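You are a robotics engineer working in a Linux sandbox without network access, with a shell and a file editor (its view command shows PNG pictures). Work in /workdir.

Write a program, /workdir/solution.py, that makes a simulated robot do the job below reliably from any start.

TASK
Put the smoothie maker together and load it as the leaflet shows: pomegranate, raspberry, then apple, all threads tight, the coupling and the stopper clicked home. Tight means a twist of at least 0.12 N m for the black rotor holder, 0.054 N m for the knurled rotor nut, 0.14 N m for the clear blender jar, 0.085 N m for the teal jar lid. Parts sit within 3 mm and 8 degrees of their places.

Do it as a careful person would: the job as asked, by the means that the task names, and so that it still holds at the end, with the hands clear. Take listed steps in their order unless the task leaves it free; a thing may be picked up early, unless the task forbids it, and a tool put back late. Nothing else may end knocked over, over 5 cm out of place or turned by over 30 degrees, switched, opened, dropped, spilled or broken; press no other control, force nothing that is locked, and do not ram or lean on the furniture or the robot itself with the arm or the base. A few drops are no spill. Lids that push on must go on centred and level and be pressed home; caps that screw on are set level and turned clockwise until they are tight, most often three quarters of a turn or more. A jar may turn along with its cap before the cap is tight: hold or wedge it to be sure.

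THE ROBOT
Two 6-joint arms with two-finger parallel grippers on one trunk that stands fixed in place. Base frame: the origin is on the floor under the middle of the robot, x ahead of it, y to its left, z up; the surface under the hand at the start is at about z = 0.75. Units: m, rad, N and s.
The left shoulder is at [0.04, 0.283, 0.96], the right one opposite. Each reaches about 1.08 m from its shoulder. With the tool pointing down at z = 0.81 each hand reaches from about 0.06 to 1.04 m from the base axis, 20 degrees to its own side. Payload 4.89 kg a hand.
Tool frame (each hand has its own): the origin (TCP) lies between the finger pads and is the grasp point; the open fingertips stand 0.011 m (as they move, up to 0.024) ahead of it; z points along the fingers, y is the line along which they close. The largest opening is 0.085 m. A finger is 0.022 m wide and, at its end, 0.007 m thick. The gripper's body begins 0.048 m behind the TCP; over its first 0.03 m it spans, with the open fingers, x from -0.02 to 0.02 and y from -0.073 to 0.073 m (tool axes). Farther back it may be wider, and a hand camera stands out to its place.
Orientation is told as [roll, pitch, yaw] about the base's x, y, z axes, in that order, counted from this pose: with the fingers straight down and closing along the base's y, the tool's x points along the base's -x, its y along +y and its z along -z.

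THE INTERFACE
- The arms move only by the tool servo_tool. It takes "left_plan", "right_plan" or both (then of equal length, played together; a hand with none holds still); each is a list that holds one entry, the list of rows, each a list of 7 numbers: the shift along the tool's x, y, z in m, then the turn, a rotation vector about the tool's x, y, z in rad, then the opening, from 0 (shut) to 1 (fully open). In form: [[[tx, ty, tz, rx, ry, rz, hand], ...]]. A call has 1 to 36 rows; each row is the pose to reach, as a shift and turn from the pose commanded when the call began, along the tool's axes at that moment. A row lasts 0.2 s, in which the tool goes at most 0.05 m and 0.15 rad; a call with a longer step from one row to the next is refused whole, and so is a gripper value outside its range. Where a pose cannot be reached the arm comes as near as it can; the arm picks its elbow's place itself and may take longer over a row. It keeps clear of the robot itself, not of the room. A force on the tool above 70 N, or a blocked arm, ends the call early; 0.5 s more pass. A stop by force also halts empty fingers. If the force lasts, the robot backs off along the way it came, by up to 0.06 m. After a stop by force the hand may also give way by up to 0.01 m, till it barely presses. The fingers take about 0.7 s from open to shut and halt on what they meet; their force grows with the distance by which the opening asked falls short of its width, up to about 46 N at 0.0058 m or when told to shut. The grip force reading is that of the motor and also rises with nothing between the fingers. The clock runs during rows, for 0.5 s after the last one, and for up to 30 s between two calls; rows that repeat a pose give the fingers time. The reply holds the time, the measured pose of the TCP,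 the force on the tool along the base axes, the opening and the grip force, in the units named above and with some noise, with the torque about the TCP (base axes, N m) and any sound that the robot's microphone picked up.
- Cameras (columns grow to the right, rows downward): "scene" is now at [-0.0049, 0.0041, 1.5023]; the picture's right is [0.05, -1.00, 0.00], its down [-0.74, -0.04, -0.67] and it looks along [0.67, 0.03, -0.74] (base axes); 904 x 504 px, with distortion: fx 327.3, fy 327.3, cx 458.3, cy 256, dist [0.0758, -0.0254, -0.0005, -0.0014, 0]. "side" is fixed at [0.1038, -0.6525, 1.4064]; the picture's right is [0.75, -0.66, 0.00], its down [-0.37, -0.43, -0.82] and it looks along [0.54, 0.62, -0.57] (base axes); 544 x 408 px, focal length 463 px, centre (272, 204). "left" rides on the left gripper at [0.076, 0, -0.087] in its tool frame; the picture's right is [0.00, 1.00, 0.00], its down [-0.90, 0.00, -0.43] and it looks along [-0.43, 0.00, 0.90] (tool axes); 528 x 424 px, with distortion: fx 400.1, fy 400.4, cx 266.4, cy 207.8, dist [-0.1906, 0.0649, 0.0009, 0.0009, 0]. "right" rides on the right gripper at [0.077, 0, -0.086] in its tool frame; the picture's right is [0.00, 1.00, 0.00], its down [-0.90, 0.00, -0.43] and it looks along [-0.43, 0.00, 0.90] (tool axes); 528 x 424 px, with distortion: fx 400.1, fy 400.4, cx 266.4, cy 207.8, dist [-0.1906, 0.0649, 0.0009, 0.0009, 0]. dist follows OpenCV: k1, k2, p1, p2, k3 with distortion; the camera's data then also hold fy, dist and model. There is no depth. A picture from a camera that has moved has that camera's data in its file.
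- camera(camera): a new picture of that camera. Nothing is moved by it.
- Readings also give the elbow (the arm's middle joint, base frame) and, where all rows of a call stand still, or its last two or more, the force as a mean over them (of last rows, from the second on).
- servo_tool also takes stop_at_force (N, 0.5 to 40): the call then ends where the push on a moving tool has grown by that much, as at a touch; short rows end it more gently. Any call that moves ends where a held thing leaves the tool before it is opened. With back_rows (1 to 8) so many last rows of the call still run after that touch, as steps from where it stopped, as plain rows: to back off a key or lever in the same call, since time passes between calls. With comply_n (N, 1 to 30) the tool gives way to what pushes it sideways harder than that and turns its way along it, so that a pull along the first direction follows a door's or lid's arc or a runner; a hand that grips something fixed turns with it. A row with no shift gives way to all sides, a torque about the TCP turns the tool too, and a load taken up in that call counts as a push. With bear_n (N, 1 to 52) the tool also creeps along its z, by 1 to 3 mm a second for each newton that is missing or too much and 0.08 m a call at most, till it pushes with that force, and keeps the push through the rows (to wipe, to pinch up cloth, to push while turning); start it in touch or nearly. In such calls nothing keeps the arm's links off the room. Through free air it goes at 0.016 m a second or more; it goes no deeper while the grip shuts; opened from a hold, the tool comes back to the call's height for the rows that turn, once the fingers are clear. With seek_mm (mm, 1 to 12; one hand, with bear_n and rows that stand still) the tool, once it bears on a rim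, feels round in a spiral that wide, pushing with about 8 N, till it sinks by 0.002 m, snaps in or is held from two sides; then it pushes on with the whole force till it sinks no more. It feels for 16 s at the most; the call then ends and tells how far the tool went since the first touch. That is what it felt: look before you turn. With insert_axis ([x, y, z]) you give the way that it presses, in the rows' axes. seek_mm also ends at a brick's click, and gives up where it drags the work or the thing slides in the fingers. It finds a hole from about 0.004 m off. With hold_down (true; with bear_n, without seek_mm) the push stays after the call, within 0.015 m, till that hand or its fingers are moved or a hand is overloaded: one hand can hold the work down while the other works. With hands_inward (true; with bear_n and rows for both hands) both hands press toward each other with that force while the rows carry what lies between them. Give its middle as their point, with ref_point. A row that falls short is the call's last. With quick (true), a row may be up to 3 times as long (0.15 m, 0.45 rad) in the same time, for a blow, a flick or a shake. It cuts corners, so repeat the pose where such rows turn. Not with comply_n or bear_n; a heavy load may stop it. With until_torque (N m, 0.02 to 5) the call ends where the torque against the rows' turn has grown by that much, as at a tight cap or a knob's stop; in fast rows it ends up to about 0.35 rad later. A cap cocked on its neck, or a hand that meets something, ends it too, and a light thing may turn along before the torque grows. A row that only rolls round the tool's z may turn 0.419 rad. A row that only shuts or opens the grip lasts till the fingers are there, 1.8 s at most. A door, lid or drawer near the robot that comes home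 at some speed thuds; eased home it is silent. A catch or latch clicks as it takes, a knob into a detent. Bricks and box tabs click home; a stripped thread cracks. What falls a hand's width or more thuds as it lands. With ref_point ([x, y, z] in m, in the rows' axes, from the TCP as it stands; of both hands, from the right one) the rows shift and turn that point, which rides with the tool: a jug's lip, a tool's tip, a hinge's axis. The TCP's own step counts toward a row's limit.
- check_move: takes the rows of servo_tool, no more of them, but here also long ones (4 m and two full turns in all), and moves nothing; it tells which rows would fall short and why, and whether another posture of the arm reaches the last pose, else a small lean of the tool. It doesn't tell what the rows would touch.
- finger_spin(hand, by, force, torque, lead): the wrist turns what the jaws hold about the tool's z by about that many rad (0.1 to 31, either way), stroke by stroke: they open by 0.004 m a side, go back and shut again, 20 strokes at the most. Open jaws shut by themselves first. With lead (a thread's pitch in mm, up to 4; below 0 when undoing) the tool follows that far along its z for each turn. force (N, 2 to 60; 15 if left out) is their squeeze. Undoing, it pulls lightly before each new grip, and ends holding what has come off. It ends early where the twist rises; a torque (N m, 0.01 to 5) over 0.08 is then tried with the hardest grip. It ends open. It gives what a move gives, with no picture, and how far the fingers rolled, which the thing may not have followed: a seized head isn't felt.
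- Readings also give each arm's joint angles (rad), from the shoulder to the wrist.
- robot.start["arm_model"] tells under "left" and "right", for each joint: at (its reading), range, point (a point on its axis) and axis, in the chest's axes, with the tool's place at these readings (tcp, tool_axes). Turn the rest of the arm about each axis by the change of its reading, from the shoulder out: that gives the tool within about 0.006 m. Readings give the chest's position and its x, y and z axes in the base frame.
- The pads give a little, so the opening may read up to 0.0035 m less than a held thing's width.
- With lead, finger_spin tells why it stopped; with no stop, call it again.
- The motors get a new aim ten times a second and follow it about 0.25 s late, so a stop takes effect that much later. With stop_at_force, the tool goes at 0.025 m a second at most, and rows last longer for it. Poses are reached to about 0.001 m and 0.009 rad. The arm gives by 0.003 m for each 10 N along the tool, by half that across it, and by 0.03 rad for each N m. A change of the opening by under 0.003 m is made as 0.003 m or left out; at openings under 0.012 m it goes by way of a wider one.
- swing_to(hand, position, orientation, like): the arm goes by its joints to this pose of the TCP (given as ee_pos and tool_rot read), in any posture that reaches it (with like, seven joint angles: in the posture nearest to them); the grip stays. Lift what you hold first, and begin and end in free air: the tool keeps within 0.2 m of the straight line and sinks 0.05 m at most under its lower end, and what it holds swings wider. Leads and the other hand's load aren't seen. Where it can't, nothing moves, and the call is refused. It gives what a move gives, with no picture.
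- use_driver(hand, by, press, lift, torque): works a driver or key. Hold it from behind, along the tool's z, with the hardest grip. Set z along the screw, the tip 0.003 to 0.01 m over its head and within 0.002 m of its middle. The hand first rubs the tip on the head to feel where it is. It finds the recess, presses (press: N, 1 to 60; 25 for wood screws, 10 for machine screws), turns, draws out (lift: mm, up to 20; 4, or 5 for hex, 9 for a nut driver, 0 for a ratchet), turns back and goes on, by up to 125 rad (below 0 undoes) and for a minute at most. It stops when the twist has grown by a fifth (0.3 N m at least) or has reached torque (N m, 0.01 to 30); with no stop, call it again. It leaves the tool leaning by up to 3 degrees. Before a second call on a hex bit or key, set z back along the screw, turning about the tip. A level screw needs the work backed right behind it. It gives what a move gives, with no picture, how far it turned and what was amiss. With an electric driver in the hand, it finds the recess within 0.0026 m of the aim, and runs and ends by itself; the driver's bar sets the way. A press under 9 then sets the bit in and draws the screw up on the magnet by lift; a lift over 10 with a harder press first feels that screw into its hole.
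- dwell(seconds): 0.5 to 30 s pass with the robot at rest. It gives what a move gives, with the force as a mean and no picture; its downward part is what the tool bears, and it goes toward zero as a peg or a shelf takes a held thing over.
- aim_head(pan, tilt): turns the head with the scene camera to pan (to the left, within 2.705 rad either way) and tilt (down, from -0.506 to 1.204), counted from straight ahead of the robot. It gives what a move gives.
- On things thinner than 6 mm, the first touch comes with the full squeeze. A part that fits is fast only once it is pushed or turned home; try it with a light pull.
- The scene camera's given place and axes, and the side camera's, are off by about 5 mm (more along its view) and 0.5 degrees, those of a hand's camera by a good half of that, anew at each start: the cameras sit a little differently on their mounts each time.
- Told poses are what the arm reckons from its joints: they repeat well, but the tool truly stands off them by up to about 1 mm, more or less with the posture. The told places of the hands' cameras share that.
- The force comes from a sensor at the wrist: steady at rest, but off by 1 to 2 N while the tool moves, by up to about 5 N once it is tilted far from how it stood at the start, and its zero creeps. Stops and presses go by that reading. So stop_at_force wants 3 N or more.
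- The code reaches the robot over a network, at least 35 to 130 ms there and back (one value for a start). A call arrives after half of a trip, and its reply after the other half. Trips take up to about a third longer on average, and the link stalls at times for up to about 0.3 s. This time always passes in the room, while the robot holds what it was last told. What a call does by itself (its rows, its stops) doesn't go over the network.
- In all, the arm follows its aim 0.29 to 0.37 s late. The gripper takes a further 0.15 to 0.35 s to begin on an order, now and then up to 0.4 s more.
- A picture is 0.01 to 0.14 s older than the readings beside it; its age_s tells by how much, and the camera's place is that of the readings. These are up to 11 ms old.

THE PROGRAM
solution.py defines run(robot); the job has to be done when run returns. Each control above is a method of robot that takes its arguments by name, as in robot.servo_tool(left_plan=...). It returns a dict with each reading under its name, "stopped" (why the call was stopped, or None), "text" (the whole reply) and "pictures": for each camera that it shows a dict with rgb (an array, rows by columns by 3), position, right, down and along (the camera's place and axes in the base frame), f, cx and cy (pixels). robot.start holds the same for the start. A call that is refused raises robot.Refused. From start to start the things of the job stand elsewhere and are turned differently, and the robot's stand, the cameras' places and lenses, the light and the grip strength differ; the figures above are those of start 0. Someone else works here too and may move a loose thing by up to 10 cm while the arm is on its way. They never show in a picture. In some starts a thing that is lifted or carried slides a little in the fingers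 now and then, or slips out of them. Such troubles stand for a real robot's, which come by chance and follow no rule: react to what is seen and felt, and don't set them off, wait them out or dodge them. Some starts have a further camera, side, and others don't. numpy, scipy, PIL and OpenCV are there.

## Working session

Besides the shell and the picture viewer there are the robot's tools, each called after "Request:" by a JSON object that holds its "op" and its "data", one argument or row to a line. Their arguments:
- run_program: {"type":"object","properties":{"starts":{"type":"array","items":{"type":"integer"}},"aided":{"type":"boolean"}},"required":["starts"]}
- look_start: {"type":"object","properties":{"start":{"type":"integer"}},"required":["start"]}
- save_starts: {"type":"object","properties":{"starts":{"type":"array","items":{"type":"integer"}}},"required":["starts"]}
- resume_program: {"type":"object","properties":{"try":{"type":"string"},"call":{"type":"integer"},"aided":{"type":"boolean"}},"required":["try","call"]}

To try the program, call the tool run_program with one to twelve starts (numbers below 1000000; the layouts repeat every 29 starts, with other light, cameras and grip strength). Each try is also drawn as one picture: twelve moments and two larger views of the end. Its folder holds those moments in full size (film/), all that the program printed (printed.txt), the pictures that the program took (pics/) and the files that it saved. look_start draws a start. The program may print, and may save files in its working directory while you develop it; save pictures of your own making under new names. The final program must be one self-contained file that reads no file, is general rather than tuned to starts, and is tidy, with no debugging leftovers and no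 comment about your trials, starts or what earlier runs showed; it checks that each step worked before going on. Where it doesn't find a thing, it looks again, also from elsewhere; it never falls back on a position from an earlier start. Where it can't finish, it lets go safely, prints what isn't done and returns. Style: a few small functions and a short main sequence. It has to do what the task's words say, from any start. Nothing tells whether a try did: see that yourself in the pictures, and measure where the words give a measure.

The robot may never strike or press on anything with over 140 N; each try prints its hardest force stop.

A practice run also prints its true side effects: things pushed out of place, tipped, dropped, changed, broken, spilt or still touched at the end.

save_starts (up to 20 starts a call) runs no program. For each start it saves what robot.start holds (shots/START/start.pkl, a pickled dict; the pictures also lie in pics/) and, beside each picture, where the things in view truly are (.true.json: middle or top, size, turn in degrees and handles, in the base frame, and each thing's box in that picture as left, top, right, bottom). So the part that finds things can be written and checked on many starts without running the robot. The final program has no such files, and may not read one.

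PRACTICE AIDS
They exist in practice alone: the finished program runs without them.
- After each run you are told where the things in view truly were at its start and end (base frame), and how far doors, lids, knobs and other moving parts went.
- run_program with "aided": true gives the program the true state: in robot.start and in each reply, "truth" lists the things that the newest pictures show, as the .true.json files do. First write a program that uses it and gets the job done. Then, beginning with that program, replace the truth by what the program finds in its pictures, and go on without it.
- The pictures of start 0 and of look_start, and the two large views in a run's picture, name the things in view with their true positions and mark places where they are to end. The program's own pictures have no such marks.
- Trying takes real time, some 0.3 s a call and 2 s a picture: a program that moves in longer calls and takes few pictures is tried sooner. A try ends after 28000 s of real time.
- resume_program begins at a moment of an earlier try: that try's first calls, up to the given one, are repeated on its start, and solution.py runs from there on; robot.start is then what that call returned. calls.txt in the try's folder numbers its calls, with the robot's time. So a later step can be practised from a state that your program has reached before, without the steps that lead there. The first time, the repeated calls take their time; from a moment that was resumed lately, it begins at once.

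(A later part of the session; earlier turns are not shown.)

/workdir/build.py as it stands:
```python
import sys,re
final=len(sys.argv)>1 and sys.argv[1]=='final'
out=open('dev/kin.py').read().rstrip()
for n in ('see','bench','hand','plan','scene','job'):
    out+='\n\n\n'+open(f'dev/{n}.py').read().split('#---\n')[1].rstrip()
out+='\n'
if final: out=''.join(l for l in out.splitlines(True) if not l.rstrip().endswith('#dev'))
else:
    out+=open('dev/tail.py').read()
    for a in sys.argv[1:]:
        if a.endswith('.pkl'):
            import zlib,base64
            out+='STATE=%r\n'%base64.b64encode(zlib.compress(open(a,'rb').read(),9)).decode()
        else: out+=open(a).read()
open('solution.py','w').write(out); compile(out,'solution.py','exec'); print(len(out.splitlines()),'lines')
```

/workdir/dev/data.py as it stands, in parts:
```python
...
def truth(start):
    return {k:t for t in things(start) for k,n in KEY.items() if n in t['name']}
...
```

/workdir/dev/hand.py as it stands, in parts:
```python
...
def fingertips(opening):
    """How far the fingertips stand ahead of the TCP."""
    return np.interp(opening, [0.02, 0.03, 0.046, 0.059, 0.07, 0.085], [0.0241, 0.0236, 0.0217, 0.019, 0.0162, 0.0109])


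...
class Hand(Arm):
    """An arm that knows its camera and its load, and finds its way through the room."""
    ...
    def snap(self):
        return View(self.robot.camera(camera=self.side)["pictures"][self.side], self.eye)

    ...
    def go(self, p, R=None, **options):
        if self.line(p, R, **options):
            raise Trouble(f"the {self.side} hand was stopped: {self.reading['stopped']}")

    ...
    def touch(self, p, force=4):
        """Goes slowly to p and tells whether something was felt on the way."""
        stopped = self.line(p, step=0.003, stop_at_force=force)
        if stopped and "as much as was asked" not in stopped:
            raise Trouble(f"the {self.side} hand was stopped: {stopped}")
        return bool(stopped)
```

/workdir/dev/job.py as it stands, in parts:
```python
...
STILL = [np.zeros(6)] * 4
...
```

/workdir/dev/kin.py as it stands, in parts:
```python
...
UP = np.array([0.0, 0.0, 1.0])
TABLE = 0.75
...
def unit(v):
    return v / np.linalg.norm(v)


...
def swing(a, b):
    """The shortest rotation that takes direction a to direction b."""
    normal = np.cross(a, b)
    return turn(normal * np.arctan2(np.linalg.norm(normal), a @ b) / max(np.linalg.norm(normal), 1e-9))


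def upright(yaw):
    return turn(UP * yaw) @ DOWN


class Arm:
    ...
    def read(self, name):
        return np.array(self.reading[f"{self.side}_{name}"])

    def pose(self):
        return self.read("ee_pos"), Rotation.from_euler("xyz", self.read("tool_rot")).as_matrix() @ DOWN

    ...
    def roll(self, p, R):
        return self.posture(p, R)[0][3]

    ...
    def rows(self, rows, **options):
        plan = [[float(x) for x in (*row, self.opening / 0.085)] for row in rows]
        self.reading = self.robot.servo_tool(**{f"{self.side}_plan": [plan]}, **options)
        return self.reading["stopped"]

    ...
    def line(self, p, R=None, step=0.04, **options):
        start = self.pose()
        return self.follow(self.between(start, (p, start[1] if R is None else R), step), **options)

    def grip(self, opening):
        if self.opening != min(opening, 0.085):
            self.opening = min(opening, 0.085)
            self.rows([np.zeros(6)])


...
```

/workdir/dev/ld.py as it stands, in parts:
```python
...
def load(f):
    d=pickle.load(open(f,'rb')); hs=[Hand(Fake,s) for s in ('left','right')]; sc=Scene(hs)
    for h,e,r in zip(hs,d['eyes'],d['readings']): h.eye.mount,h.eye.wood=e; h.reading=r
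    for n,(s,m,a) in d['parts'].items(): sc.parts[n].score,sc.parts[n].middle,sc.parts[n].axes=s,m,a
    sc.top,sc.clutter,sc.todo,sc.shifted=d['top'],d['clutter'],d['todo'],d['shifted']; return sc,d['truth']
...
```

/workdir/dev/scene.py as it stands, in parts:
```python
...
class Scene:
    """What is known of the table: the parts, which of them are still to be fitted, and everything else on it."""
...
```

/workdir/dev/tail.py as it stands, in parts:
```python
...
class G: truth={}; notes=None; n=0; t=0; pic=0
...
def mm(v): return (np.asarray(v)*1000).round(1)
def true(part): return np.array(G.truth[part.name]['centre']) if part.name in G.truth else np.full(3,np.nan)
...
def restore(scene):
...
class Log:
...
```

```bash
cd /workdir; for r in 004 009 010 011 012 013 014 015; do echo "== $r"; cut -c1-190 runs/${r}_start0/printed.txt | head -24; done
```

```text
== 004
leaf t 4.7 [ 0.9449 -0.3302  0.9968] [ 0.002 -0.51   0.   ] F [0.7, 0.2, 0.2] T [-0.04, 0.09, -0.03] w 0.0852 gf 0.1 stop None
base t 7.4 [ 0.8194 -0.0386  0.8897] [ 0.002  0.241 -0.002] F [0.3, -0.3, -0.6] T [0.08, 0.12, 0.01] w 0.0852 gf 0.1 stop None
base2 t 9.4 [ 0.7556 -0.0313  0.9057] [-0.003 -0.342  0.002] F [0.7, 0.3, 0.0] T [-0.04, 0.07, -0.04] w 0.0852 gf 0.1 stop None
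nut t 11.0 [ 0.7072 -0.0327  0.8053] [ 0.    -0.075  0.001] F [0.8, 0.3, 0.0] T [-0.04, 0.12, -0.03] w 0.0852 gf 0.1 stop None
h0 t 13.1 [ 0.5651 -0.0561  0.9162] [ 0.    -0.077  0.002] F [0.4, 0.0, -0.1] T [0.01, 0.07, -0.04] w 0.0852 gf 0.0 stop None
holder t 14.4 [ 0.5757 -0.0563  0.8462] [-0.002  0.092 -0.007] F [0.4, 0.2, 0.1] T [-0.02, 0.08, -0.03] w 0.0852 gf 0.1 stop None
holder2 t 16.6 [ 0.527  -0.0563  0.8383] [ 0.006 -0.684  0.   ] F [1.5, 0.3, 0.9] T [-0.04, 0.2, -0.06] w 0.0852 gf 0.0 stop None
coup t 22.9 [0.6427 0.0395 0.816 ] [-0.002  0.185  0.   ] F [1.3, -0.2, -0.2] T [0.02, 0.2, -0.01] w 0.0852 gf 0.0 stop None
lid t 24.4 [0.6783 0.1129 0.8148] [-0.002  0.187  0.   ] F [0.6, 0.5, 0.1] T [-0.08, 0.08, 0.02] w 0.0852 gf 0.1 stop None
ring t 26.1 [0.7872 0.1149 0.8253] [-0.002  0.093  0.   ] F [0.0, -0.7, 0.3] T [0.09, -0.01, -0.02] w 0.0852 gf 0.1 stop None
rotor t 27.6 [0.8715 0.154  0.8178] [-0.002  0.094  0.   ] F [0.2, -0.7, -0.2] T [0.09, 0.03, -0.01] w 0.0852 gf 0.1 stop None
rotor2 t 29.4 [0.839  0.1532 0.8273] [ 0.007 -0.424 -0.002] F [1.1, 2.4, -0.1] T [-0.3, 0.12, -0.16] w 0.0852 gf 0.0 stop None
ring2 t 30.9 [0.7493 0.1155 0.8292] [-0.002 -0.433  0.004] F [0.3, 1.6, -1.1] T [-0.2, -0.01, -0.1] w 0.0852 gf 0.0 stop None
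jar t 33.0 [0.5607 0.1494 0.8727] [0.    0.267 0.   ] F [0.7, -0.7, 0.4] T [0.1, 0.08, -0.04] w 0.0852 gf 0.0 stop None
jar2 t 35.2 [0.4281 0.1496 0.8678] [-0.001 -0.51  -0.002] F [1.3, 1.8, 0.0] T [-0.21, 0.15, -0.14] w 0.0852 gf 0.1 stop None
== 009
w0.062 t 110.7 [0.7735 0.1152 0.7832] [0.    0.002 0.   ] F [0.3, 0.3, 0.3] T [-0.04, 0.06, 0.0] w 0.0624 gf 0.1 stop None
   T pink sealing ring [0.774, 0.115, 0.768] -65.0 0 [0.766, 0.771]
w0.058 t 113.1 [0.7735 0.1152 0.7832] [0.    0.002 0.   ] F [0.2, 0.4, 0.3] T [-0.05, 0.05, 0.0] w 0.0588 gf 1.6 stop None
   T pink sealing ring [0.774, 0.115, 0.769] -65.0 0 [0.766, 0.771]
w0.055 t 115.6 [0.7735 0.1152 0.7833] [0.001 0.002 0.   ] F [0.4, 0.2, 0.7] T [-0.01, 0.07, 0.0] w 0.0588 gf 23.3 stop None
   T pink sealing ring [0.774, 0.115, 0.769] -65.0 0 [0.766, 0.771]
w0.052 t 117.9 [0.7735 0.1152 0.7834] [0.001 0.002 0.   ] F [0.2, 0.4, 0.7] T [-0.05, 0.03, 0.0] w 0.0588 gf 44.7 stop None
   T pink sealing ring [0.774, 0.115, 0.769] -65.0 0 [0.766, 0.771]
rest t 122.0 [0.7735 0.1152 0.7835] [0.001 0.002 0.   ] F [0.3, 0.0, 0.5] T [0.0, 0.05, 0.0] w 0.0588 gf 15.9 stop None
   T pink sealing ring [0.774, 0.115, 0.768] -65.0 0 [0.766, 0.771]
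   T black rotor holder [0.791, -0.033, 0.844] 127.0 0 [0.816, 0.871]
rest t 127.4 [ 0.7962 -0.0317  0.8898] [-0.002  0.003  0.002] F [0.7, 0.1, 0.1] T [-0.03, 0.11, -0.01] w 0.0569 gf 0.1 stop None
touch t 131.5 [ 0.7967 -0.0317  0.86  ] [ 0.003 -0.002  0.002] F [0.5, 0.3, 0.8] T [-0.04, 0.07, 0.0] w 0.0569 gf 0.1 stop stopped in row 17 (left hand): the force on the tool changed by as 
   >> ["stopped in row 17 (left hand): the force on the tool changed by as much as was asked; the commanded pose now lies on the row's line, as far along as the tool got"]
   T pink sealing ring [0.774, 0.115, 0.768] -65.0 0 [0.766, 0.771]
== 010
   T white motor base [0.796, -0.032, 0.788] -14.0 0 [0.75, 0.826]
   T white motor base [0.796, -0.032, 0.788] -14.0 0 [0.75, 0.826]
   T white motor base [0.796, -0.032, 0.788] -14.0 0 [0.75, 0.826]
   T white motor base [0.796, -0.032, 0.788] -14.0 0 [0.75, 0.826]
w0.062 t 109.0 [0.7742 0.1148 0.7852] [ 0.    -0.002  0.   ] F [-0.2, 0.4, 0.4] T [-0.05, -0.01, 0.0] w 0.0624 gf 0.1 stop None
   T pink sealing ring [0.774, 0.115, 0.768] -65.0 0 [0.766, 0.771]
w0.058 t 111.4 [0.7742 0.1148 0.7852] [ 0.    -0.002  0.   ] F [0.0, 0.3, 0.3] T [-0.04, 0.0, 0.0] w 0.0588 gf 1.9 stop None
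   T pink sealing ring [0.774, 0.115, 0.769] -65.0 2 [0.765, 0.773]
w0.055 t 113.9 [0.7742 0.1148 0.7853] [ 0.    -0.002  0.   ] F [0.1, 0.4, 1.0] T [-0.04, 0.01, 0.01] w 0.0588 gf 23.6 stop None
   T pink sealing ring [0.774, 0.115, 0.769] -65.0 2 [0.765, 0.773]
w0.052 t 116.2 [0.7742 0.1148 0.7854] [ 0.    -0.002  0.   ] F [0.1, 0.4, 0.6] T [-0.03, 0.02, 0.01] w 0.0588 gf 43.9 stop None
   T pink sealing ring [0.774, 0.115, 0.769] -65.0 2 [0.765, 0.773]
rest t 120.3 [0.7742 0.1147 0.7855] [ 0.    -0.002  0.   ] F [0.0, 0.5, 0.7] T [-0.06, 0.0, 0.0] w 0.0588 gf 20.8 stop None
   T pink sealing ring [0.774, 0.115, 0.77] -65.0 1 [0.767, 0.773]
   T pink sealing ring [0.774, 0.114, 0.768] -65.0 0 [0.766, 0.771]
   T pink sealing ring [0.774, 0.114, 0.768] -65.0 0 [0.766, 0.771]
   T pink sealing ring [0.774, 0.114, 0.768] -65.0 0 [0.766, 0.771]
   T white motor base [0.796, -0.032, 0.788] -14.0 0 [0.75, 0.826]
   T pink sealing ring [0.774, 0.114, 0.768] -65.0 0 [0.766, 0.771]
   T black rotor holder [0.796, -0.032, 0.844] 122.0 0 [0.816, 0.871]
rest t 131.4 [ 0.7963 -0.0314  0.8899] [ 0.    -0.007  0.   ] F [0.3, 0.2, -0.3] T [-0.02, 0.05, 0.0] w 0.0552 gf 0.0 stop None
touch t 135.5 [ 0.7963 -0.0314  0.8601] [ 0.002 -0.002  0.   ] F [0.3, 1.1, 0.1] T [0.0, -0.01, 0.0] w 0.0557 gf 0.4 stop stopped in row 18 (left hand): the force on the tool changed by as m
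   >> ["stopped in row 18 (left hand): the force on the tool changed by as much as was asked; the commanded pose now lies on the row's line, as far along as the tool got"]
   T pink sealing ring [0.774, 0.114, 0.768] -65.0 0 [0.766, 0.771]
== 011
w0.058 t 112.7 [0.7742 0.1153 0.785 ] [0.    0.007 0.   ] F [0.0, 0.0, 0.0] T [0.01, 0.01, 0.01] w 0.0588 gf 1.7 stop None
 t 113.9 [0.774  0.1152 0.787 ] [0.    0.007 0.   ] F [0.7, 0.1, 0.4] T [0.01, 0.1, -0.01] w 0.0588 gf 2.2 stop None
 t 115.0 [0.7742 0.1152 0.789 ] [0.    0.007 0.   ] F [0.6, 0.4, 0.5] T [-0.04, 0.11, 0.0] w 0.0588 gf 1.7 stop None
 t 116.2 [0.7738 0.1153 0.7913] [0.    0.007 0.   ] F [0.4, 0.5, 0.4] T [-0.08, 0.08, 0.0] w 0.0583 gf 0.1 stop None
 t 117.3 [0.7741 0.1154 0.7929] [0.    0.007 0.   ] F [-0.1, 0.7, 0.0] T [-0.1, -0.01, -0.01] w 0.0583 gf 0.2 stop None
   T pink sealing ring [0.774, 0.115, 0.768] -65.0 0 [0.766, 0.771]
 t 118.3 [0.774  0.1142 0.8106] [ 0.    -0.002  0.   ] F [0.7, -0.1, -0.5] T [0.01, 0.12, -0.02] w 0.0583 gf 0.1 stop None
   T pink sealing ring [0.774, 0.115, 0.768] -65.0 0 [0.766, 0.771]
w0.057 t 127.2 [0.7744 0.1149 0.7853] [0.    0.007 0.   ] F [0.1, 0.3, -0.9] T [-0.05, 0.02, -0.01] w 0.0588 gf 9.9 stop None
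 t 129.3 [0.774  0.1148 0.7872] [-0.002  0.007  0.   ] F [0.2, 0.5, -0.1] T [-0.07, 0.01, -0.01] w 0.0588 gf 9.7 stop None
 t 130.2 [0.7741 0.1148 0.7893] [-0.002  0.007  0.   ] F [0.0, 0.3, -0.7] T [-0.05, 0.0, -0.01] w 0.0571 gf 3.3 stop stopped in row 2 (left hand): the held thing left the tool; the commanded
 t 131.4 [0.774  0.1148 0.7913] [-0.002  0.007  0.   ] F [0.4, 0.2, -0.2] T [-0.03, 0.07, -0.01] w 0.0559 gf 0.1 stop None
 t 132.6 [0.7741 0.1147 0.7935] [-0.002  0.007  0.   ] F [0.4, -0.1, -0.8] T [0.01, 0.07, -0.02] w 0.0559 gf 0.1 stop None
   T pink sealing ring [0.774, 0.114, 0.768] -65.0 0 [0.766, 0.771]
 t 133.5 [0.7736 0.1146 0.8092] [ 0.    -0.002  0.   ] F [0.2, 1.1, 0.1] T [-0.16, 0.04, -0.02] w 0.0559 gf 0.0 stop None
   T pink sealing ring [0.774, 0.114, 0.768] -65.0 0 [0.766, 0.771]
w0.05 t 142.9 [0.7736 0.1149 0.7853] [-0.005  0.003  0.005] F [0.4, 0.0, 0.6] T [0.0, 0.06, 0.0] w 0.0588 gf 45.5 stop None
 t 144.8 [0.7735 0.115  0.7872] [-0.005  0.003  0.005] F [0.4, 0.2, -0.2] T [-0.03, 0.06, -0.01] w 0.0576 gf 33.7 stop None
 t 146.6 [0.7734 0.115  0.7891] [-0.005  0.003  0.005] F [0.4, 0.0, 0.1] T [0.0, 0.06, 0.0] w 0.0528 gf 15.8 stop None
 t 147.7 [0.7734 0.1147 0.791 ] [-0.005  0.003  0.005] F [0.5, 0.0, -0.5] T [0.0, 0.07, -0.01] w 0.0485 gf 0.1 stop stopped in row 2 (left hand): the held thing left the tool; the commanded 
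 t 148.9 [0.7735 0.1147 0.7932] [-0.005  0.003  0.005] F [0.6, 0.2, -0.1] T [-0.04, 0.09, 0.0] w 0.0485 gf 0.1 stop None
   T pink sealing ring [0.774, 0.109, 0.769] -65.0 13 [0.757, 0.78]
 t 149.8 [0.7743 0.1149 0.8094] [-0.005  0.003  0.005] F [-0.1, 0.2, -0.8] T [-0.04, -0.02, -0.02] w 0.0485 gf 0.0 stop None
rest t 152.4 [0.7744 0.1148 0.8096] [0.    0.004 0.   ] F [0.2, 0.0, -0.5] T [0.0, 0.03, -0.02] w 0.0545 gf 0.0 stop None
== 012
rest t 117.8 [0.774  0.1149 0.7853] [-0.002  0.007  0.   ] F [0.6, 0.8, 0.3] T [-0.1, 0.09, 0.01] w 0.0588 gf 45.2 stop None
 t 119.2 [0.7743 0.1149 0.7864] [-0.002  0.007  0.   ] F [0.9, 0.7, -0.4] T [-0.11, 0.12, 0.0] w 0.0576 gf 36.8 stop None
   T pink sealing ring [0.774, 0.115, 0.77] -65.0 0 [0.767, 0.772]
   T small drying board [0.813, 0.134, 0.76] -65.0 0 [0.75, 0.77]
 t 121.6 [0.7749 0.115  0.794 ] [ 0.002  0.    -0.001] F [0.0, 1.0, 11.2] T [0.01, 0.03, -0.01] w 0.0271 gf 45.4 stop None
   T pink sealing ring [0.776, 0.115, 0.772] -68.0 1 [0.769, 0.775]
   T small drying board [0.814, 0.137, 0.76] -65.0 0 [0.75, 0.77]
 t 123.0 [0.7749 0.1151 0.794 ] [ 0.     0.    -0.001] F [0.5, 1.0, 9.2] T [0.02, -0.01, 0.0] w 0.0271 gf 44.8 stop None
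   T pink sealing ring [0.776, 0.115, 0.772] -68.0 1 [0.77, 0.775]
   T small drying board [0.814, 0.137, 0.76] -65.0 0 [0.75, 0.77]
 t 124.4 [0.7749 0.1151 0.7941] [ 0.     0.    -0.001] F [1.7, 0.6, 5.7] T [-0.01, -0.01, 0.0] w 0.0271 gf 44.5 stop None
   T pink sealing ring [0.776, 0.115, 0.772] -68.0 1 [0.77, 0.775]
   T small drying board [0.814, 0.137, 0.76] -65.0 0 [0.75, 0.77]
 t 125.7 [0.7749 0.1151 0.7941] [ 0.002  0.002 -0.001] F [2.3, 0.3, 3.6] T [0.02, -0.01, -0.02] w 0.0271 gf 44.3 stop None
   T pink sealing ring [0.776, 0.115, 0.772] -68.0 1 [0.77, 0.775]
   T small drying board [0.814, 0.137, 0.76] -65.0 0 [0.75, 0.77]
== 013
rest t 117.5 [0.7744 0.1151 0.7859] [0.    0.007 0.   ] F [0.7, 0.4, 0.3] T [-0.06, 0.1, 0.01] w 0.0588 gf 9.4 stop None
 t 118.5 [0.7745 0.1148 0.8255] [-0.002  0.003  0.   ] F [0.7, 0.3, -0.4] T [-0.04, 0.12, -0.01] w 0.0 gf 13.5 stop stopped in row 2 (left hand): the held thing left the tool; the commanded 
   T pink sealing ring [0.774, 0.115, 0.768] -65.0 0 [0.766, 0.771]
   T small drying board [0.813, 0.134, 0.76] -65.0 0 [0.75, 0.77]
   T pink sealing ring [0.774, 0.115, 0.768] -65.0 0 [0.766, 0.771]
   T black rotor holder [0.796, -0.032, 0.844] 122.0 0 [0.816, 0.871]
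rest t 123.8 [ 0.7967 -0.0316  0.9053] [0.002 0.002 0.002] F [1.0, 0.5, -0.5] T [-0.09, 0.15, 0.0] w 0.0 gf 36.7 stop None
down t 126.0 [ 0.7965 -0.0313  0.8958] [0.002 0.002 0.002] F [0.5, 0.7, 0.7] T [-0.11, 0.08, 0.02] w 0.0 gf 36.1 stop stopped in row 6 (left hand): the force on the tool changed by as much a
   T pink sealing ring [0.774, 0.115, 0.768] -65.0 0 [0.766, 0.771]
down t 127.2 [ 0.7964 -0.0315  0.8958] [0.002 0.    0.002] F [-0.1, 1.0, 1.5] T [-0.16, 0.04, 0.02] w 0.0 gf 36.4 stop stopped in row 3 (left hand): the force on the tool changed by as much 
   T pink sealing ring [0.774, 0.115, 0.768] -65.0 0 [0.766, 0.771]
down t 128.5 [ 0.7963 -0.0313  0.8957] [-0.003 -0.007 -0.003] F [0.2, 0.7, 1.2] T [-0.14, 0.02, 0.01] w 0.0 gf 36.0 stop stopped in row 3 (left hand): the force on the tool changed by as muc
   T pink sealing ring [0.774, 0.115, 0.768] -65.0 0 [0.766, 0.771]
touch t 130.9 [ 0.7963 -0.0313  0.8958] [-0.003 -0.007 -0.003] F [0.2, 1.0, 0.6] T [-0.16, 0.01, 0.01] w 0.0 gf 36.3 stop None
   T pink sealing ring [0.774, 0.115, 0.768] -65.0 0 [0.766, 0.771]
rest t 133.7 [ 0.7963 -0.0313  0.8958] [-0.003 -0.007 -0.003] F [0.2, 0.9, 0.4] T [-0.14, 0.04, 0.01] w 0.0401 gf 0.1 stop None
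   T pink sealing ring [0.774, 0.115, 0.768] -65.0 0 [0.766, 0.771]
rest t 136.3 [ 0.7963 -0.0313  0.8958] [-0.003 -0.007 -0.003] F [0.4, 0.9, 0.6] T [-0.13, 0.06, 0.0] w 0.0521 gf 0.0 stop None
   T pink sealing ring [0.774, 0.115, 0.768] -65.0 0 [0.766, 0.771]
rest t 138.8 [ 0.7963 -0.0313  0.8958] [-0.003 -0.007 -0.003] F [0.4, 0.9, 0.4] T [-0.14, 0.06, 0.0] w 0.0581 gf 0.0 stop None
   T pink sealing ring [0.774, 0.115, 0.768] -65.0 0 [0.766, 0.771]
rest t 141.2 [ 0.7963 -0.0313  0.8958] [-0.003 -0.007 -0.003] F [0.5, 1.1, 0.4] T [-0.17, 0.08, 0.01] w 0.066 gf 0.1 stop None
   T pink sealing ring [0.774, 0.115, 0.768] -65.0 0 [0.766, 0.771]
== 014
rest t 117.3 [0.7745 0.1152 0.7861] [0.    0.007 0.   ] F [0.9, -0.1, 0.1] T [0.03, 0.13, 0.0] w 0.0588 gf 45.6 stop None
 t 118.8 [0.7744 0.115  0.8046] [-0.001  0.005  0.   ] F [0.8, 0.5, 0.1] T [-0.07, 0.13, -0.01] w 0.0 gf 12.0 stop stopped in row 5 (left hand): the held thing left the tool; the commanded p
   T pink sealing ring [0.774, 0.117, 0.768] -65.0 0 [0.766, 0.771]
   T small drying board [0.813, 0.134, 0.76] -65.0 0 [0.75, 0.77]
   T pink sealing ring [0.774, 0.117, 0.768] -65.0 0 [0.766, 0.771]
   T black rotor holder [0.796, -0.032, 0.844] 122.0 0 [0.816, 0.871]
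rest t 123.9 [ 0.7956 -0.0318  0.9047] [-0.001 -0.003  0.002] F [0.2, 0.7, 0.0] T [-0.11, 0.03, 0.0] w 0.0 gf 36.4 stop None
down t 125.7 [ 0.7967 -0.0314  0.8957] [0.    0.005 0.002] F [0.7, 0.4, 1.2] T [-0.07, 0.09, 0.02] w 0.0 gf 35.6 stop None
   T pink sealing ring [0.774, 0.117, 0.768] -65.0 0 [0.766, 0.771]
down t 127.0 [ 0.7967 -0.0314  0.8956] [0.    0.005 0.002] F [0.6, 0.4, 1.3] T [-0.06, 0.08, 0.02] w 0.0 gf 36.1 stop stopped in row 3 (left hand): the force on the tool changed by as much a
   T pink sealing ring [0.774, 0.117, 0.768] -65.0 0 [0.766, 0.771]
down t 128.2 [ 0.7966 -0.0313  0.8956] [0.    0.003 0.   ] F [0.6, -0.1, 1.2] T [0.0, 0.08, 0.01] w 0.0 gf 36.2 stop stopped in row 3 (left hand): the force on the tool changed by as much as
   T pink sealing ring [0.774, 0.117, 0.768] -65.0 0 [0.766, 0.771]
touch t 130.6 [ 0.7966 -0.0313  0.8957] [0.    0.003 0.   ] F [0.6, -0.4, 0.6] T [0.05, 0.06, 0.02] w 0.0 gf 35.8 stop None
   T pink sealing ring [0.774, 0.117, 0.768] -65.0 0 [0.766, 0.771]
rest t 133.5 [ 0.7966 -0.0313  0.8957] [ 0.     0.003 -0.009] F [0.6, 0.4, 0.7] T [-0.05, 0.09, 0.01] w 0.0401 gf 0.0 stop None
   T pink sealing ring [0.774, 0.117, 0.768] -65.0 0 [0.766, 0.771]
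rest t 136.0 [ 0.7965 -0.0313  0.8957] [ 0.     0.003 -0.009] F [0.3, 0.3, 0.4] T [-0.04, 0.05, 0.01] w 0.0521 gf 0.0 stop None
   T pink sealing ring [0.774, 0.117, 0.768] -65.0 0 [0.766, 0.771]
rest t 138.4 [ 0.7966 -0.0313  0.8957] [ 0.     0.003 -0.009] F [0.7, 0.3, 0.4] T [-0.04, 0.11, 0.02] w 0.0581 gf 0.1 stop None
   T pink sealing ring [0.774, 0.117, 0.768] -65.0 0 [0.766, 0.771]
rest t 140.9 [ 0.7966 -0.0313  0.8957] [ 0.     0.003 -0.009] F [0.5, 0.4, 0.4] T [-0.05, 0.07, 0.01] w 0.066 gf 0.0 stop None
   T pink sealing ring [0.774, 0.117, 0.768] -65.0 0 [0.766, 0.771]
== 015
   T pink sealing ring [0.797, -0.031, 0.883] -68.0 0 [0.88, 0.886]
   T pink sealing ring [0.797, -0.032, 0.873] -68.0 0 [0.87, 0.876]
   T pink sealing ring [0.8, -0.037, 0.853] -58.0 21 [0.839, 0.868]
   T pink sealing ring [0.799, -0.036, 0.852] -57.0 22 [0.838, 0.867]
   T pink sealing ring [0.799, -0.036, 0.852] -57.0 22 [0.838, 0.867]
   T pink sealing ring [0.797, -0.032, 0.851] -57.0 16 [0.838, 0.863]
   T pink sealing ring [0.797, -0.032, 0.851] -57.0 16 [0.838, 0.863]
   T pink sealing ring [0.797, -0.032, 0.851] -57.0 16 [0.838, 0.863]
   T pink sealing ring [0.797, -0.032, 0.851] -57.0 16 [0.838, 0.863]
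```

```bash
cd /workdir; ls runs/012_start0/pics | tail -8; for r in 016 017 030 031 034 038; do echo "== $r"; grep -i -c ring runs/${r}_start0/printed.txt; grep -n -i "ring" runs/${r}_start0/solution.py | tail -6 | cut -c1-220; done
```

```text
118_right.json
118_right.png
119_left.json
119_left.png
121_right.json
121_right.png
122_left.json
122_left.png
== 016
0
65:    def __init__(s,r): s._r=r; s.start=r.start; s.Refused=r.Refused; s.f=open('log.txt','w',buffering=1); s.n=0
== 017
0
65:    def __init__(s,r): s._r=r; s.start=r.start; s.Refused=r.Refused; s.f=open('log.txt','w',buffering=1); s.n=0
== 030
1
867:    if felt and (hand.pose()[0] - p)[2] > rim - 0.0025 and part.name != "ring":
870:    if (hand.pose()[0] - p)[2] > rim + 0.001 - 0.003 * (rim - home > 0.015) + 0.003 * (part.name == "ring"):
975:KEY={'base':'motor base','ring':'sealing ring','rotor':'steel rotor','pomegranate':'pomegranate puck','raspberry':'raspberry puck','apple':'apple puck','coupling':'coupling','holder':'holder','nut':'rotor nut','jar':
987:    def __init__(s,r): s._r=r; s.start=r.start; s.Refused=r.Refused; s.f=open('log.txt','w',buffering=1); G.notes=open('notes.txt','w',buffering=1); G.truth={}; G.n=0; G.pic=0
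1009:    robot=Log(robot); h=Hand(robot,'left'); R=upright(1.3); part=kit()['ring']; board=kit()['board']
1015:    for tag,xy in (('boss',c[:2]),('ringtop',c[:2]+[0,0.026]),('table',[0.70,0.2])):
== 031
3
867:    if felt and (hand.pose()[0] - p)[2] > rim - 0.0025 and part.name != "ring":
870:    if (hand.pose()[0] - p)[2] > rim + 0.001 - 0.003 * (rim - home > 0.015) + 0.003 * (part.name == "ring"):
975:KEY={'base':'motor base','ring':'sealing ring','rotor':'steel rotor','pomegranate':'pomegranate puck','raspberry':'raspberry puck','apple':'apple puck','coupling':'coupling','holder':'holder','nut':'rotor nut','jar':
987:    def __init__(s,r): s._r=r; s.start=r.start; s.Refused=r.Refused; s.f=open('log.txt','w',buffering=1); G.notes=open('notes.txt','w',buffering=1); G.truth={}; G.n=0; G.pic=0
1009:    robot=Log(robot); h=Hand(robot,'left'); K=kit(); part=K['ring']; board=K['board']; rotor=K['rotor']
1022:        print(d,w,step,'w',w0,w1,h.read('gripper_width'),'F',f0,'stops',[float(x) for x in o],'ring',mm(t-c),tilt(part),'rotor',mm(ro2-ro)[:2],flush=True); ro=ro2
== 034
30
867:    if felt and (hand.pose()[0] - p)[2] > rim - 0.0025 and part.name != "ring":
870:    if (hand.pose()[0] - p)[2] > rim + 0.001 - 0.003 * (rim - home > 0.015) + 0.003 * (part.name == "ring"):
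975:KEY={'base':'motor base','ring':'sealing ring','rotor':'steel rotor','pomegranate':'pomegranate puck','raspberry':'raspberry puck','apple':'apple puck','coupling':'coupling','holder':'holder','nut':'rotor nut','jar':
987:    def __init__(s,r): s._r=r; s.start=r.start; s.Refused=r.Refused; s.f=open('log.txt','w',buffering=1); G.notes=open('notes.txt','w',buffering=1); G.truth={}; G.n=0; G.pic=0
1009:    robot=Log(robot); K=kit(); part=K['ring']
1016:        print(tag,'tips',round(h.pose()[0][2]-fingertips(h.read('gripper_width')),4),'w',h.read('gripper_width'),h.read('finger_force'),'ring',true(part),tilt(part),o,h.reading['stopped'] or '',flush=True)
== 038
7
899:    if felt and (hand.pose()[0] - p)[2] > rim - 0.0025 and part.name != "ring":
902:    if (hand.pose()[0] - p)[2] > rim + 0.001 - 0.003 * (rim - home > 0.015) + 0.003 * (part.name == "ring"):
1004:KEY={'base':'motor base','ring':'sealing ring','rotor':'steel rotor','pomegranate':'pomegranate puck','raspberry':'raspberry puck','apple':'apple puck','coupling':'coupling','holder':'holder','nut':'rotor nut','jar'
1016:    def __init__(s,r): s._r=r; s.start=r.start; s.Refused=r.Refused; s.f=open('log.txt','w',buffering=1); G.notes=open('notes.txt','w',buffering=1); G.truth={}; G.n=0; G.pic=0
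1038:    robot=Log(robot); K=kit(); part=K['ring']; rotor=K['rotor']
1042:        print(tag,'tips',round(h.pose()[0][2]-fingertips(h.read('gripper_width')),4),'w',h.read('gripper_width'),h.read('finger_force'),h.read('ft_force'),'ring',true(part),tilt(part),G.truth['ring']['size'],'rotor'
```

```bash
cd /workdir; for r in 030 031 034 038; do echo "== $r"; cut -c1-170 runs/${r}_start0/printed.txt | head -36; done; sed -n 1008,1035p runs/034_start0/solution.py | cut -c1-200
```

```text
== 030
boss 0.7701 0.3
ringtop 0.771 0.4
table 0.7503 0.3
pinch 0.7703 0.5 0.7712 0.0 0.0 [0.773 0.115 0.768] 0
  back [0.773 0.115 0.768] 0
pinch 0.7703 -0.1 0.7712 0.0 0.0 [0.773 0.115 0.768] 0
  back [0.773 0.115 0.768] 0
pinch 0.7706 0.5 0.7706 0.0 0.0 [0.77  0.114 0.768] 0
  back [0.77  0.114 0.768] 0
== 031
-0.005 0.055 0.001 w 0.0588 0.0552 0.0552 F 0.4 stops [0.0088] ring [1. 0. 0.] 0 rotor [0. 0.]
-0.005 0.055 0.016 w 0.0588 0.0535 0.0564 F 0.2 stops [] ring [-1.  0.  0.] 0 rotor [0. 0.]
-0.0015 0 0.001 w 0.0588 0.0437 0.0437 F -0.1 stops [] ring [ 0.  0. 49.] 0 rotor [ 0. -1.]
reset failed [0.477 0.01  0.772] 4
== 034
--- 0 0.0575
shut tips 0.751 w 0.0581 1.1 ring [0.488 0.047 0.753] 0 [(None, None, 0.753), (None, None, 0.753), (None, None, 0.753)] 
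up4 tips 0.755 w 0.0581 1.4 ring [0.488 0.047 0.756] 0 [(None, None, 0.756), (None, None, 0.756), (None, None, 0.756)] 
up20 tips 0.7709 w 0.0581 1.2 ring [0.488 0.047 0.772] 0 [(None, None, 0.772)] 
down tips 0.7511 w 0.0581 0.7 ring [0.488 0.047 0.753] 0 [(None, None, 0.753)] 
left tips 0.8139 w 0.0708 0.1 ring [0.488 0.047 0.752] 0 [(None, None, 0.752)] 
--- 0 0.055
shut tips 0.7512 w 0.0557 1.2 ring [0.488 0.047 0.753] 0 [(None, None, 0.753), (None, None, 0.753), (None, None, 0.753)] 
up4 tips 0.7552 w 0.0547 0.5 ring [0.488 0.048 0.753] 0 [(None, None, 0.752), (None, None, 0.752), (None, None, 0.753)] 
up20 tips 0.7704 w 0.0547 0.1 ring [0.488 0.048 0.752] 0 [(None, None, 0.752)] 
down tips 0.7546 w 0.0559 5.6 ring [0.488 0.048 0.753] 0 [(None, None, 0.753)] 
left tips 0.8138 w 0.0701 0.1 ring [0.488 0.048 0.752] 0 [(None, None, 0.752)] 
--- 0 0.05
shut tips 0.751 w 0.0504 1.6 ring [0.487 0.048 0.753] 0 [(None, None, 0.753), (None, None, 0.753), (None, None, 0.753)] 
up4 tips 0.7551 w 0.0499 0.1 ring [0.488 0.048 0.752] 0 [(None, None, 0.752), (None, None, 0.752), (None, None, 0.752)] 
up20 tips 0.7703 w 0.0499 0.1 ring [0.488 0.048 0.752] 0 [(None, None, 0.752)] 
down tips 0.7553 w 0.0509 4.4 ring [0.488 0.048 0.752] 0 [(None, None, 0.752)] 
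left tips 0.8136 w 0.0701 0.0 ring [0.488 0.048 0.752] 0 [(None, None, 0.752)] 
--- 0.018 0.053
shut tips 0.7508 w 0.0533 0.5 ring [0.488 0.048 0.753] 0 [(None, None, 0.753), (None, None, 0.753), (None, None, 0.753)] 
up4 tips 0.7551 w 0.0528 0.5 ring [0.487 0.048 0.752] 0 [(None, None, 0.752), (None, None, 0.752), (None, None, 0.752)] 
up20 tips 0.7697 w 0.0528 0.0 ring [0.487 0.048 0.752] 0 [(None, None, 0.752)] 
down tips 0.7549 w 0.0545 6.1 ring [0.487 0.048 0.752] 0 [(None, None, 0.752)] 
left tips 0.8143 w 0.0708 0.1 ring [0.487 0.048 0.752] 0 [(None, None, 0.752)] 
--- 0.026 0.046
shut tips 0.7508 w 0.0461 0.7 ring [0.486 0.047 0.753] 0 [(None, None, 0.753), (None, None, 0.753), (None, None, 0.753)] 
up4 tips 0.755 w 0.0456 0.0 ring [0.485 0.046 0.752] 0 [(None, None, 0.752), (None, None, 0.752), (None, None, 0.752)] 
up20 tips 0.7701 w 0.0456 0.1 ring [0.485 0.046 0.752] 0 [(None, None, 0.752)] 
down tips 0.7509 w 0.0456 0.0 ring [0.485 0.045 0.752] 0 [(None, None, 0.752)] 
left tips 0.8142 w 0.0708 0.0 ring [0.485 0.045 0.752] 0 [(None, None, 0.752)] 
--- 0 0.04
shut tips 0.7551 w 0.0403 2.4 ring [0.485 0.046 0.752] 0 [(None, None, 0.752), (None, None, 0.752), (None, None, 0.752)] 
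up4 tips 0.7551 w 0.0403 1.9 ring [0.485 0.046 0.752] 0 [(None, None, 0.752), (None, None, 0.752), (None, None, 0.752)] 
up20 tips 0.7653 w 0.0396 0.0 ring [0.484 0.046 0.752] 0 [(None, None, 0.752)] 
down tips 0.755 w 0.0408 3.7 ring [0.484 0.046 0.752] 0 [(None, None, 0.752)] 
left tips 0.8142 w 0.0708 0.1 ring [0.484 0.046 0.752] 0 [(None, None, 0.752)] 
== 038
now tips 0.772 w 0.0449 0.1 [0.7 0.2 0.1] ring [0.779 0.114 0.795] 127 [0.059, 0.059, 0.005] rotor [0.854 0.155 0.771] [0.775  0.1152 0.7938]
shut tips 0.7711 w 0.0377 0.1 [0.5 0.2 0.3] ring [0.776 0.114 0.795] 126 [0.059, 0.059, 0.005] rotor [0.852 0.155 0.771] [0.775  0.1152 0.7938]
shut tips 0.7704 w 0.0317 0.0 [0.3 0.8 0. ] ring [0.766 0.117 0.799] 99 [0.059, 0.059, 0.005] rotor [0.852 0.155 0.771] [0.775  0.1152 0.7938]
shut tips 0.7704 w 0.0259 0.0 [0.3 0.7 1.3] ring [0.775 0.115 0.798] 112 [0.059, 0.059, 0.005] rotor [0.854 0.154 0.771] [0.7749 0.1152 0.7942]
shut tips 0.7704 w 0.0199 0.1 [0.  0.5 1.3] ring [0.767 0.117 0.799] 90 [0.059, 0.059, 0.005] rotor [0.854 0.154 0.771] [0.775  0.1152 0.7945]
shut tips 0.7704 w 0.0053 43.7 [0.4 1.  3. ] ring [0.774 0.115 0.799] 89 [0.059, 0.059, 0.005] rotor [0.854 0.154 0.771] [0.7751 0.1151 0.7945]
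up tips 0.7899 w 0.0048 43.5 [0.3 0.1 0. ] ring [0.775 0.115 0.818] 89 [0.059, 0.059, 0.005] rotor [0.854 0.154 0.771] [0.7758 0.1153 0.814 ]
def run(robot):
    robot=Log(robot); K=kit(); part=K['ring']
    h=Hand(robot,'left'); h.opening=0.07
    def to(p,R): h.line(np.array(p),R,step=0.02); h.line(np.array(p),R,step=0.01)
    def film(tag,n=1):
        o=[]
        for i in range(n):
            rep=robot.camera(camera='left'); o.append((rep.get('left_gripper_width'),rep.get('left_finger_force'),float(true(part)[2])))
        print(tag,'tips',round(h.pose()[0][2]-fingertips(h.read('gripper_width')),4),'w',h.read('gripper_width'),h.read('finger_force'),'ring',true(part),tilt(part),o,h.reading['stopped'] or '',flush=
    R=upright(1.05); h.grip(0.075)
    to([0.5,0.04,0.86],R); h.snap(); c=true(part)
    for off,w in ((0,0.0575),(0,0.055),(0,0.05),(0.018,0.053),(0.026,0.046),(0,0.04)):
        print('---',off,w)
        h.grip(0.07); xy=(c-R[:,0]*off)[:2]; to([*xy,0.79],R); to([*xy,0.7508+fingertips(w)],R); p=h.pose()[0]
        h.grip(w); film('shut',3)
        h.line(p+UP*0.004,R,step=0.001); film('up4',3)
        h.line(p+UP*0.02,R,step=0.008); film('up20',1)
        to(p+UP*0.0005,R); film('down')
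        h.grip(0.07); to([*c[:2],0.83],R); film('left'); c=true(part)
```

```bash
cd /workdir; sed -n '236,257p' runs/045_start3/log.txt | cut -c1-200; python3 - <<'E'
import pickle,glob
print(sorted(glob.glob('runs/045_start3/*.pkl')))
d=pickle.load(open('runs/045_start3/scene257.pkl','rb'))
print(d['truth']['ring']); print(d['truth']['holder']); print(d['truth']['base'])
E
cat > dev/x2.py <<'E'

def tell(hand,tag):
    hand.snap(); t=G.truth['ring']; p=hand.pose()[0]; print(tag,mm(np.array(t['centre'])-G.truth['base']['centre']+UP*(0.788-0.843)),'tilt',t['tilt'],'w',hand.read('gripper_width'),'tips %.4f'%(p[2]-TABLE-fingertips(hand.read('gripper_width'))),'base',G.truth['base']['centre'][:2],'F',hand.read('ft_force'))
def run(robot):
    robot=Log(robot); scene=Scene([Hand(robot,s) for s in ('left','right')]); restore(scene)
    hand=scene.hands[0]; hand.opening=0.054; q,R=hand.pose(); R=swing(R[:,2],-UP)@R
    hand.line(q+UP*0.03); tell(hand,'start'); c=true(scene.base); low=unit((true(scene.parts['ring'])-c)*[1,1,0]); print(low,G.truth['ring'])
    R=min((upright(np.arctan2(low[1],low[0])+k*np.pi/2) for k in (1,3)),key=lambda R:abs(hand.roll(q,R)))
    hand.grip(0.07); p=np.append((c+low*(0.035-0.0253))[:2],TABLE+0.115+fingertips(0.07)); hand.go(p+UP*0.01,R); hand.go(p,R); hand.touch(p-UP*0.02); tell(hand,'touch')
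    for f in (10,20,30,45):
        hand.rows(STILL*3,bear_n=f); tell(hand,f)
    hand.line(p+UP*0.02); tell(hand,'up')
E
python3 build.py dev/x2.py runs/045_start3/scene215.pkl
```

```text
236 camera camera=left 
237 servo_  t484.4 n4 g0 L [0.7453,-0.0181,0.8977] [-0.002,0.004,2.227] F[0.0,-0.5,0.0] T[0.04,0.0,0.01] w0.0061 
238 servo_ stop_at_force=4 t486.9 n9 g0 L [0.7447,-0.0168,0.8776] [-0.002,0.004,2.227] F[0.6,-0.6,1.2] T[0.02,0.02,0.01] w0.0061 ["stopped in row 9 (left hand): the force on the tool changed by as muc
239 servo_  t488.3 n1 g17 L [0.7447,-0.0168,0.8777] [-0.002,0.004,2.227] F[-0.3,-0.7,0.6] T[0.06,-0.02,0.03] w0.0169 
240 servo_  t489.7 n3 g17 L [0.7447,-0.0168,0.9272] [-0.002,0.006,2.227] F[0.2,-0.3,-0.1] T[0.01,0.05,0.01] w0.0169 
241 servo_  t491.5 n1 g74 L [0.7445,-0.0167,0.9276] [0.0,0.004,2.227] F[0.4,-0.5,-0.1] T[0.04,0.08,0.02] w0.0749 
242 servo_  t494.8 n13 g74 L [0.7665,-0.0002,0.9274] [0.007,-0.002,0.655] F[0.5,-1.0,0.1] T[0.12,0.06,0.04] w0.0749 
243 servo_ stop_at_force=6 t500.6 n25 g74 L [0.765,-0.0011,0.8524] [0.007,-0.002,0.655] F[0.9,-0.8,0.1] T[0.1,0.14,0.04] w0.0749 
244 servo_  t502.7 n1 g0 L [0.7657,-0.0013,0.8525] [0.007,0.0,0.655] F[0.7,-0.5,-0.1] T[0.03,0.13,0.05] w0.0583 
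245 servo_  t504.2 n1 g68 L [0.7657,-0.0013,0.8525] [0.007,0.0,0.655] F[0.7,-0.3,-0.4] T[0.02,0.11,0.06] w0.0684 
246 servo_  t505.8 n4 g68 L [0.7659,-0.0012,0.9275] [0.007,0.0,0.655] F[0.4,-0.6,-0.3] T[0.06,0.06,0.02] w0.0684 
247 servo_  t507.0 n1 g74 L [0.7659,-0.0012,0.9276] [0.007,0.0,0.655] F[0.6,-0.6,0.0] T[0.07,0.09,0.03] w0.0745 
248 servo_  t510.4 n13 g74 L [0.7657,-0.0011,0.927] [0.002,0.0,-0.918] F[0.5,-0.5,-0.7] T[0.06,0.05,0.02] w0.0745 
249 servo_ stop_at_force=6 t516.1 n25 g74 L [0.7653,-0.0021,0.8531] [0.002,0.0,-0.917] F[0.6,-0.6,0.7] T[0.07,0.11,0.04] w0.0745 
250 servo_  t518.2 n1 g0 L [0.7665,-0.0009,0.854] [0.006,-0.002,-0.916] F[3.5,0.9,2.1] T[0.3,0.14,0.0] w0.0583 
251 servo_  t519.5 n1 g68 L [0.7657,-0.002,0.853] [0.006,-0.002,-0.916] F[0.1,-0.4,0.1] T[0.04,0.03,0.03] w0.0684 
252 servo_  t521.1 n4 g68 L [0.7662,-0.0006,0.9273] [0.006,-0.004,-0.916] F[0.5,-0.9,-0.4] T[0.11,0.07,-0.01] w0.0684 
253 servo_  t522.5 n1 g54 L [0.7663,-0.0006,0.9274] [0.006,-0.004,-0.916] F[0.5,-0.8,-0.4] T[0.09,0.06,0.0] w0.0544 
254 servo_  t523.5 n1 g54 L [0.7662,-0.0006,0.8875] [0.004,-0.002,-0.916] F[0.7,0.0,0.2] T[-0.03,0.1,0.06] w0.0544 
255 servo_ stop_at_force=4 t525.7 n9 g54 L [0.7673,-0.0008,0.8705] [0.004,-0.002,-0.916] F[1.5,0.6,-1.5] T[0.05,0.04,0.04] w0.0547 ["stopped in row 8 (left hand): the force on the tool changed by as m
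256 servo_ bear_n=10 t528.9 n12 g54 L [0.7674,-0.0009,0.8657] [-0.002,-0.005,-0.918] F[1.2,1.1,10.1] T[-0.08,0.16,0.0] w0.0551 
257 servo_  t530.0 n2 g54 L [0.7656,-0.0012,0.8953] [0.0,-0.003,-0.918] F[0.6,-0.6,-0.3] T[0.07,0.12,0.02] w0.0439 ['stopped in row 2 (left hand): the held thing left the tool; the commanded pose is n
['runs/045_start3/scene138.pkl', 'runs/045_start3/scene172.pkl', 'runs/045_start3/scene215.pkl', 'runs/045_start3/scene257.pkl', 'runs/045_start3/scene319.pkl']
{'name': 'pink sealing ring', 'centre': [0.766, -0.001, 0.85], 'size': [0.059, 0.059, 0.005], 'yaw': 3.0, 'tilt': 15, 'foot_top_z': [0.838, 0.863]}
{'name': 'black rotor holder', 'centre': [0.767, -0.001, 0.844], 'size': [0.059, 0.059, 0.055], 'yaw': -179.0, 'tilt': 0, 'foot_top_z': [0.816, 0.871]}
{'name': 'white motor base', 'centre': [0.767, -0.001, 0.788], 'size': [0.11, 0.11, 0.076], 'yaw': -91.0, 'tilt': 0, 'foot_top_z': [0.75, 0.826]}
1177 lines
```

Request:
{"op": "resume_program", "data": {
  "try": "045_start3",
  "call": 252,
  "aided": true
}}

```text
start 3: the program ran to its end; ended at 546 s after 19 calls; force stops 0; side effects: none; picture: runs/050_start3/film.png
truly, at the start (base frame, m): white motor base middle [0.767, -0.001, 0.788], turned -91.0 degrees; pink sealing ring middle [0.815, 0.223, 0.768], turned -99.0 degrees; steel rotor middle [0.905, 0.21, 0.771], turned -99.0 degrees; frozen pomegranate puck middle [0.903, -0.233, 0.763], turned 11.0 degrees; frozen raspberry puck middle [0.599, -0.038, 0.763], turned -103.0 degrees; frozen apple puck middle [0.754, -0.153, 0.77], turned -109.0 degrees; orange drive coupling middle [0.735, 0.198, 0.757], turned -37.0 degrees; black rotor holder middle [0.527, 0.159, 0.777], turned -57.0 degrees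; knurled rotor nut middle [0.857, 0.135, 0.756], turned 39.0 degrees; clear blender jar middle [0.907, 0.035, 0.779], turned -94.0 degrees; teal jar lid middle [0.643, 0.104, 0.76], turned -128.0 degrees; white stopper middle [0.767, 0.12, 0.759], turned 159.0 degrees; red bottle cap middle [0.68, -0.295, 0.758], turned -90.0 degrees; pink bottle cap middle [0.68, -0.365, 0.758], turned -90.0 degrees; pink bottle cap middle [0.745, -0.295, 0.758], turned -90.0 degrees; small drying board middle [0.857, 0.217, 0.76], turned -99.0 degrees
truly, at the end (base frame, m): white motor base middle [0.767, -0.001, 0.788], turned -91.0 degrees; pink sealing ring middle [0.766, -0.001, 0.85], turned 4.0 degrees; steel rotor middle [0.903, 0.21, 0.771], turned -98.0 degrees; frozen pomegranate puck middle [0.903, -0.233, 0.763], turned 11.0 degrees; frozen raspberry puck middle [0.599, -0.038, 0.763], turned -103.0 degrees; frozen apple puck middle [0.62, -0.221, 0.763], turned -109.0 degrees; black rotor holder middle [0.767, -0.001, 0.844], turned -177.0 degrees; knurled rotor nut middle [0.857, 0.135, 0.756], turned 39.0 degrees; clear blender jar middle [0.601, 0.239, 0.811], turned 147.0 degrees; teal jar lid middle [0.643, 0.104, 0.76], turned -128.0 degrees; white stopper middle [0.767, 0.12, 0.759], turned 159.0 degrees; long white plate middle [0.8, -0.13, 0.753], turned -90.0 degrees; small drying board middle [0.857, 0.217, 0.76], turned -99.0 degrees; pomegranate shot bottle middle [0.82, -0.295, 0.79], turned -90.0 degrees; pink bottle cap middle [0.745, -0.295, 0.758], turned -90.0 degrees; smoothie maker leaflet middle [1.065, -0.096, 0.883], turned -91.0 degrees
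start [-1.  0.  7.] tilt 13 w 0.0544 tips 0.1879 base [0.767, -0.001] F [ 0.6 -1.1 -0.4]
[-1.  0.  0.] {'name': 'pink sealing ring', 'centre': [0.766, -0.001, 0.85], 'size': [0.059, 0.059, 0.005], 'yaw': 3.0, 'tilt': 13, 'foot_top_z': [0.84, 0.859]}
touch [-1.  0.  7.] tilt 13 w 0.0706 tips 0.1074 base [0.767, -0.001] F [-0.7 -0.3  1.7]
10 [-1.  0.  7.] tilt 13 w 0.0716 tips 0.1054 base [0.767, -0.001] F [ 3.5 -0.3  9.9]
20 [-1.  0.  7.] tilt 13 w 0.0742 tips 0.1033 base [0.767, -0.001] F [11.7 -1.6 20.4]
30 [-1.  0.  7.] tilt 13 w 0.0752 tips 0.0717 base [0.767, -0.001] F [ 2.1  1.1 28.1]
45 [-1.  0.  7.] tilt 13 w 0.0756 tips 0.0715 base [0.767, -0.001] F [-1.9  3.3 44.8]
up [-1.  0.  7.] tilt 14 w 0.0716 tips 0.1101 base [0.767, -0.001] F [ 1.2 -0.5 -0.4]
```

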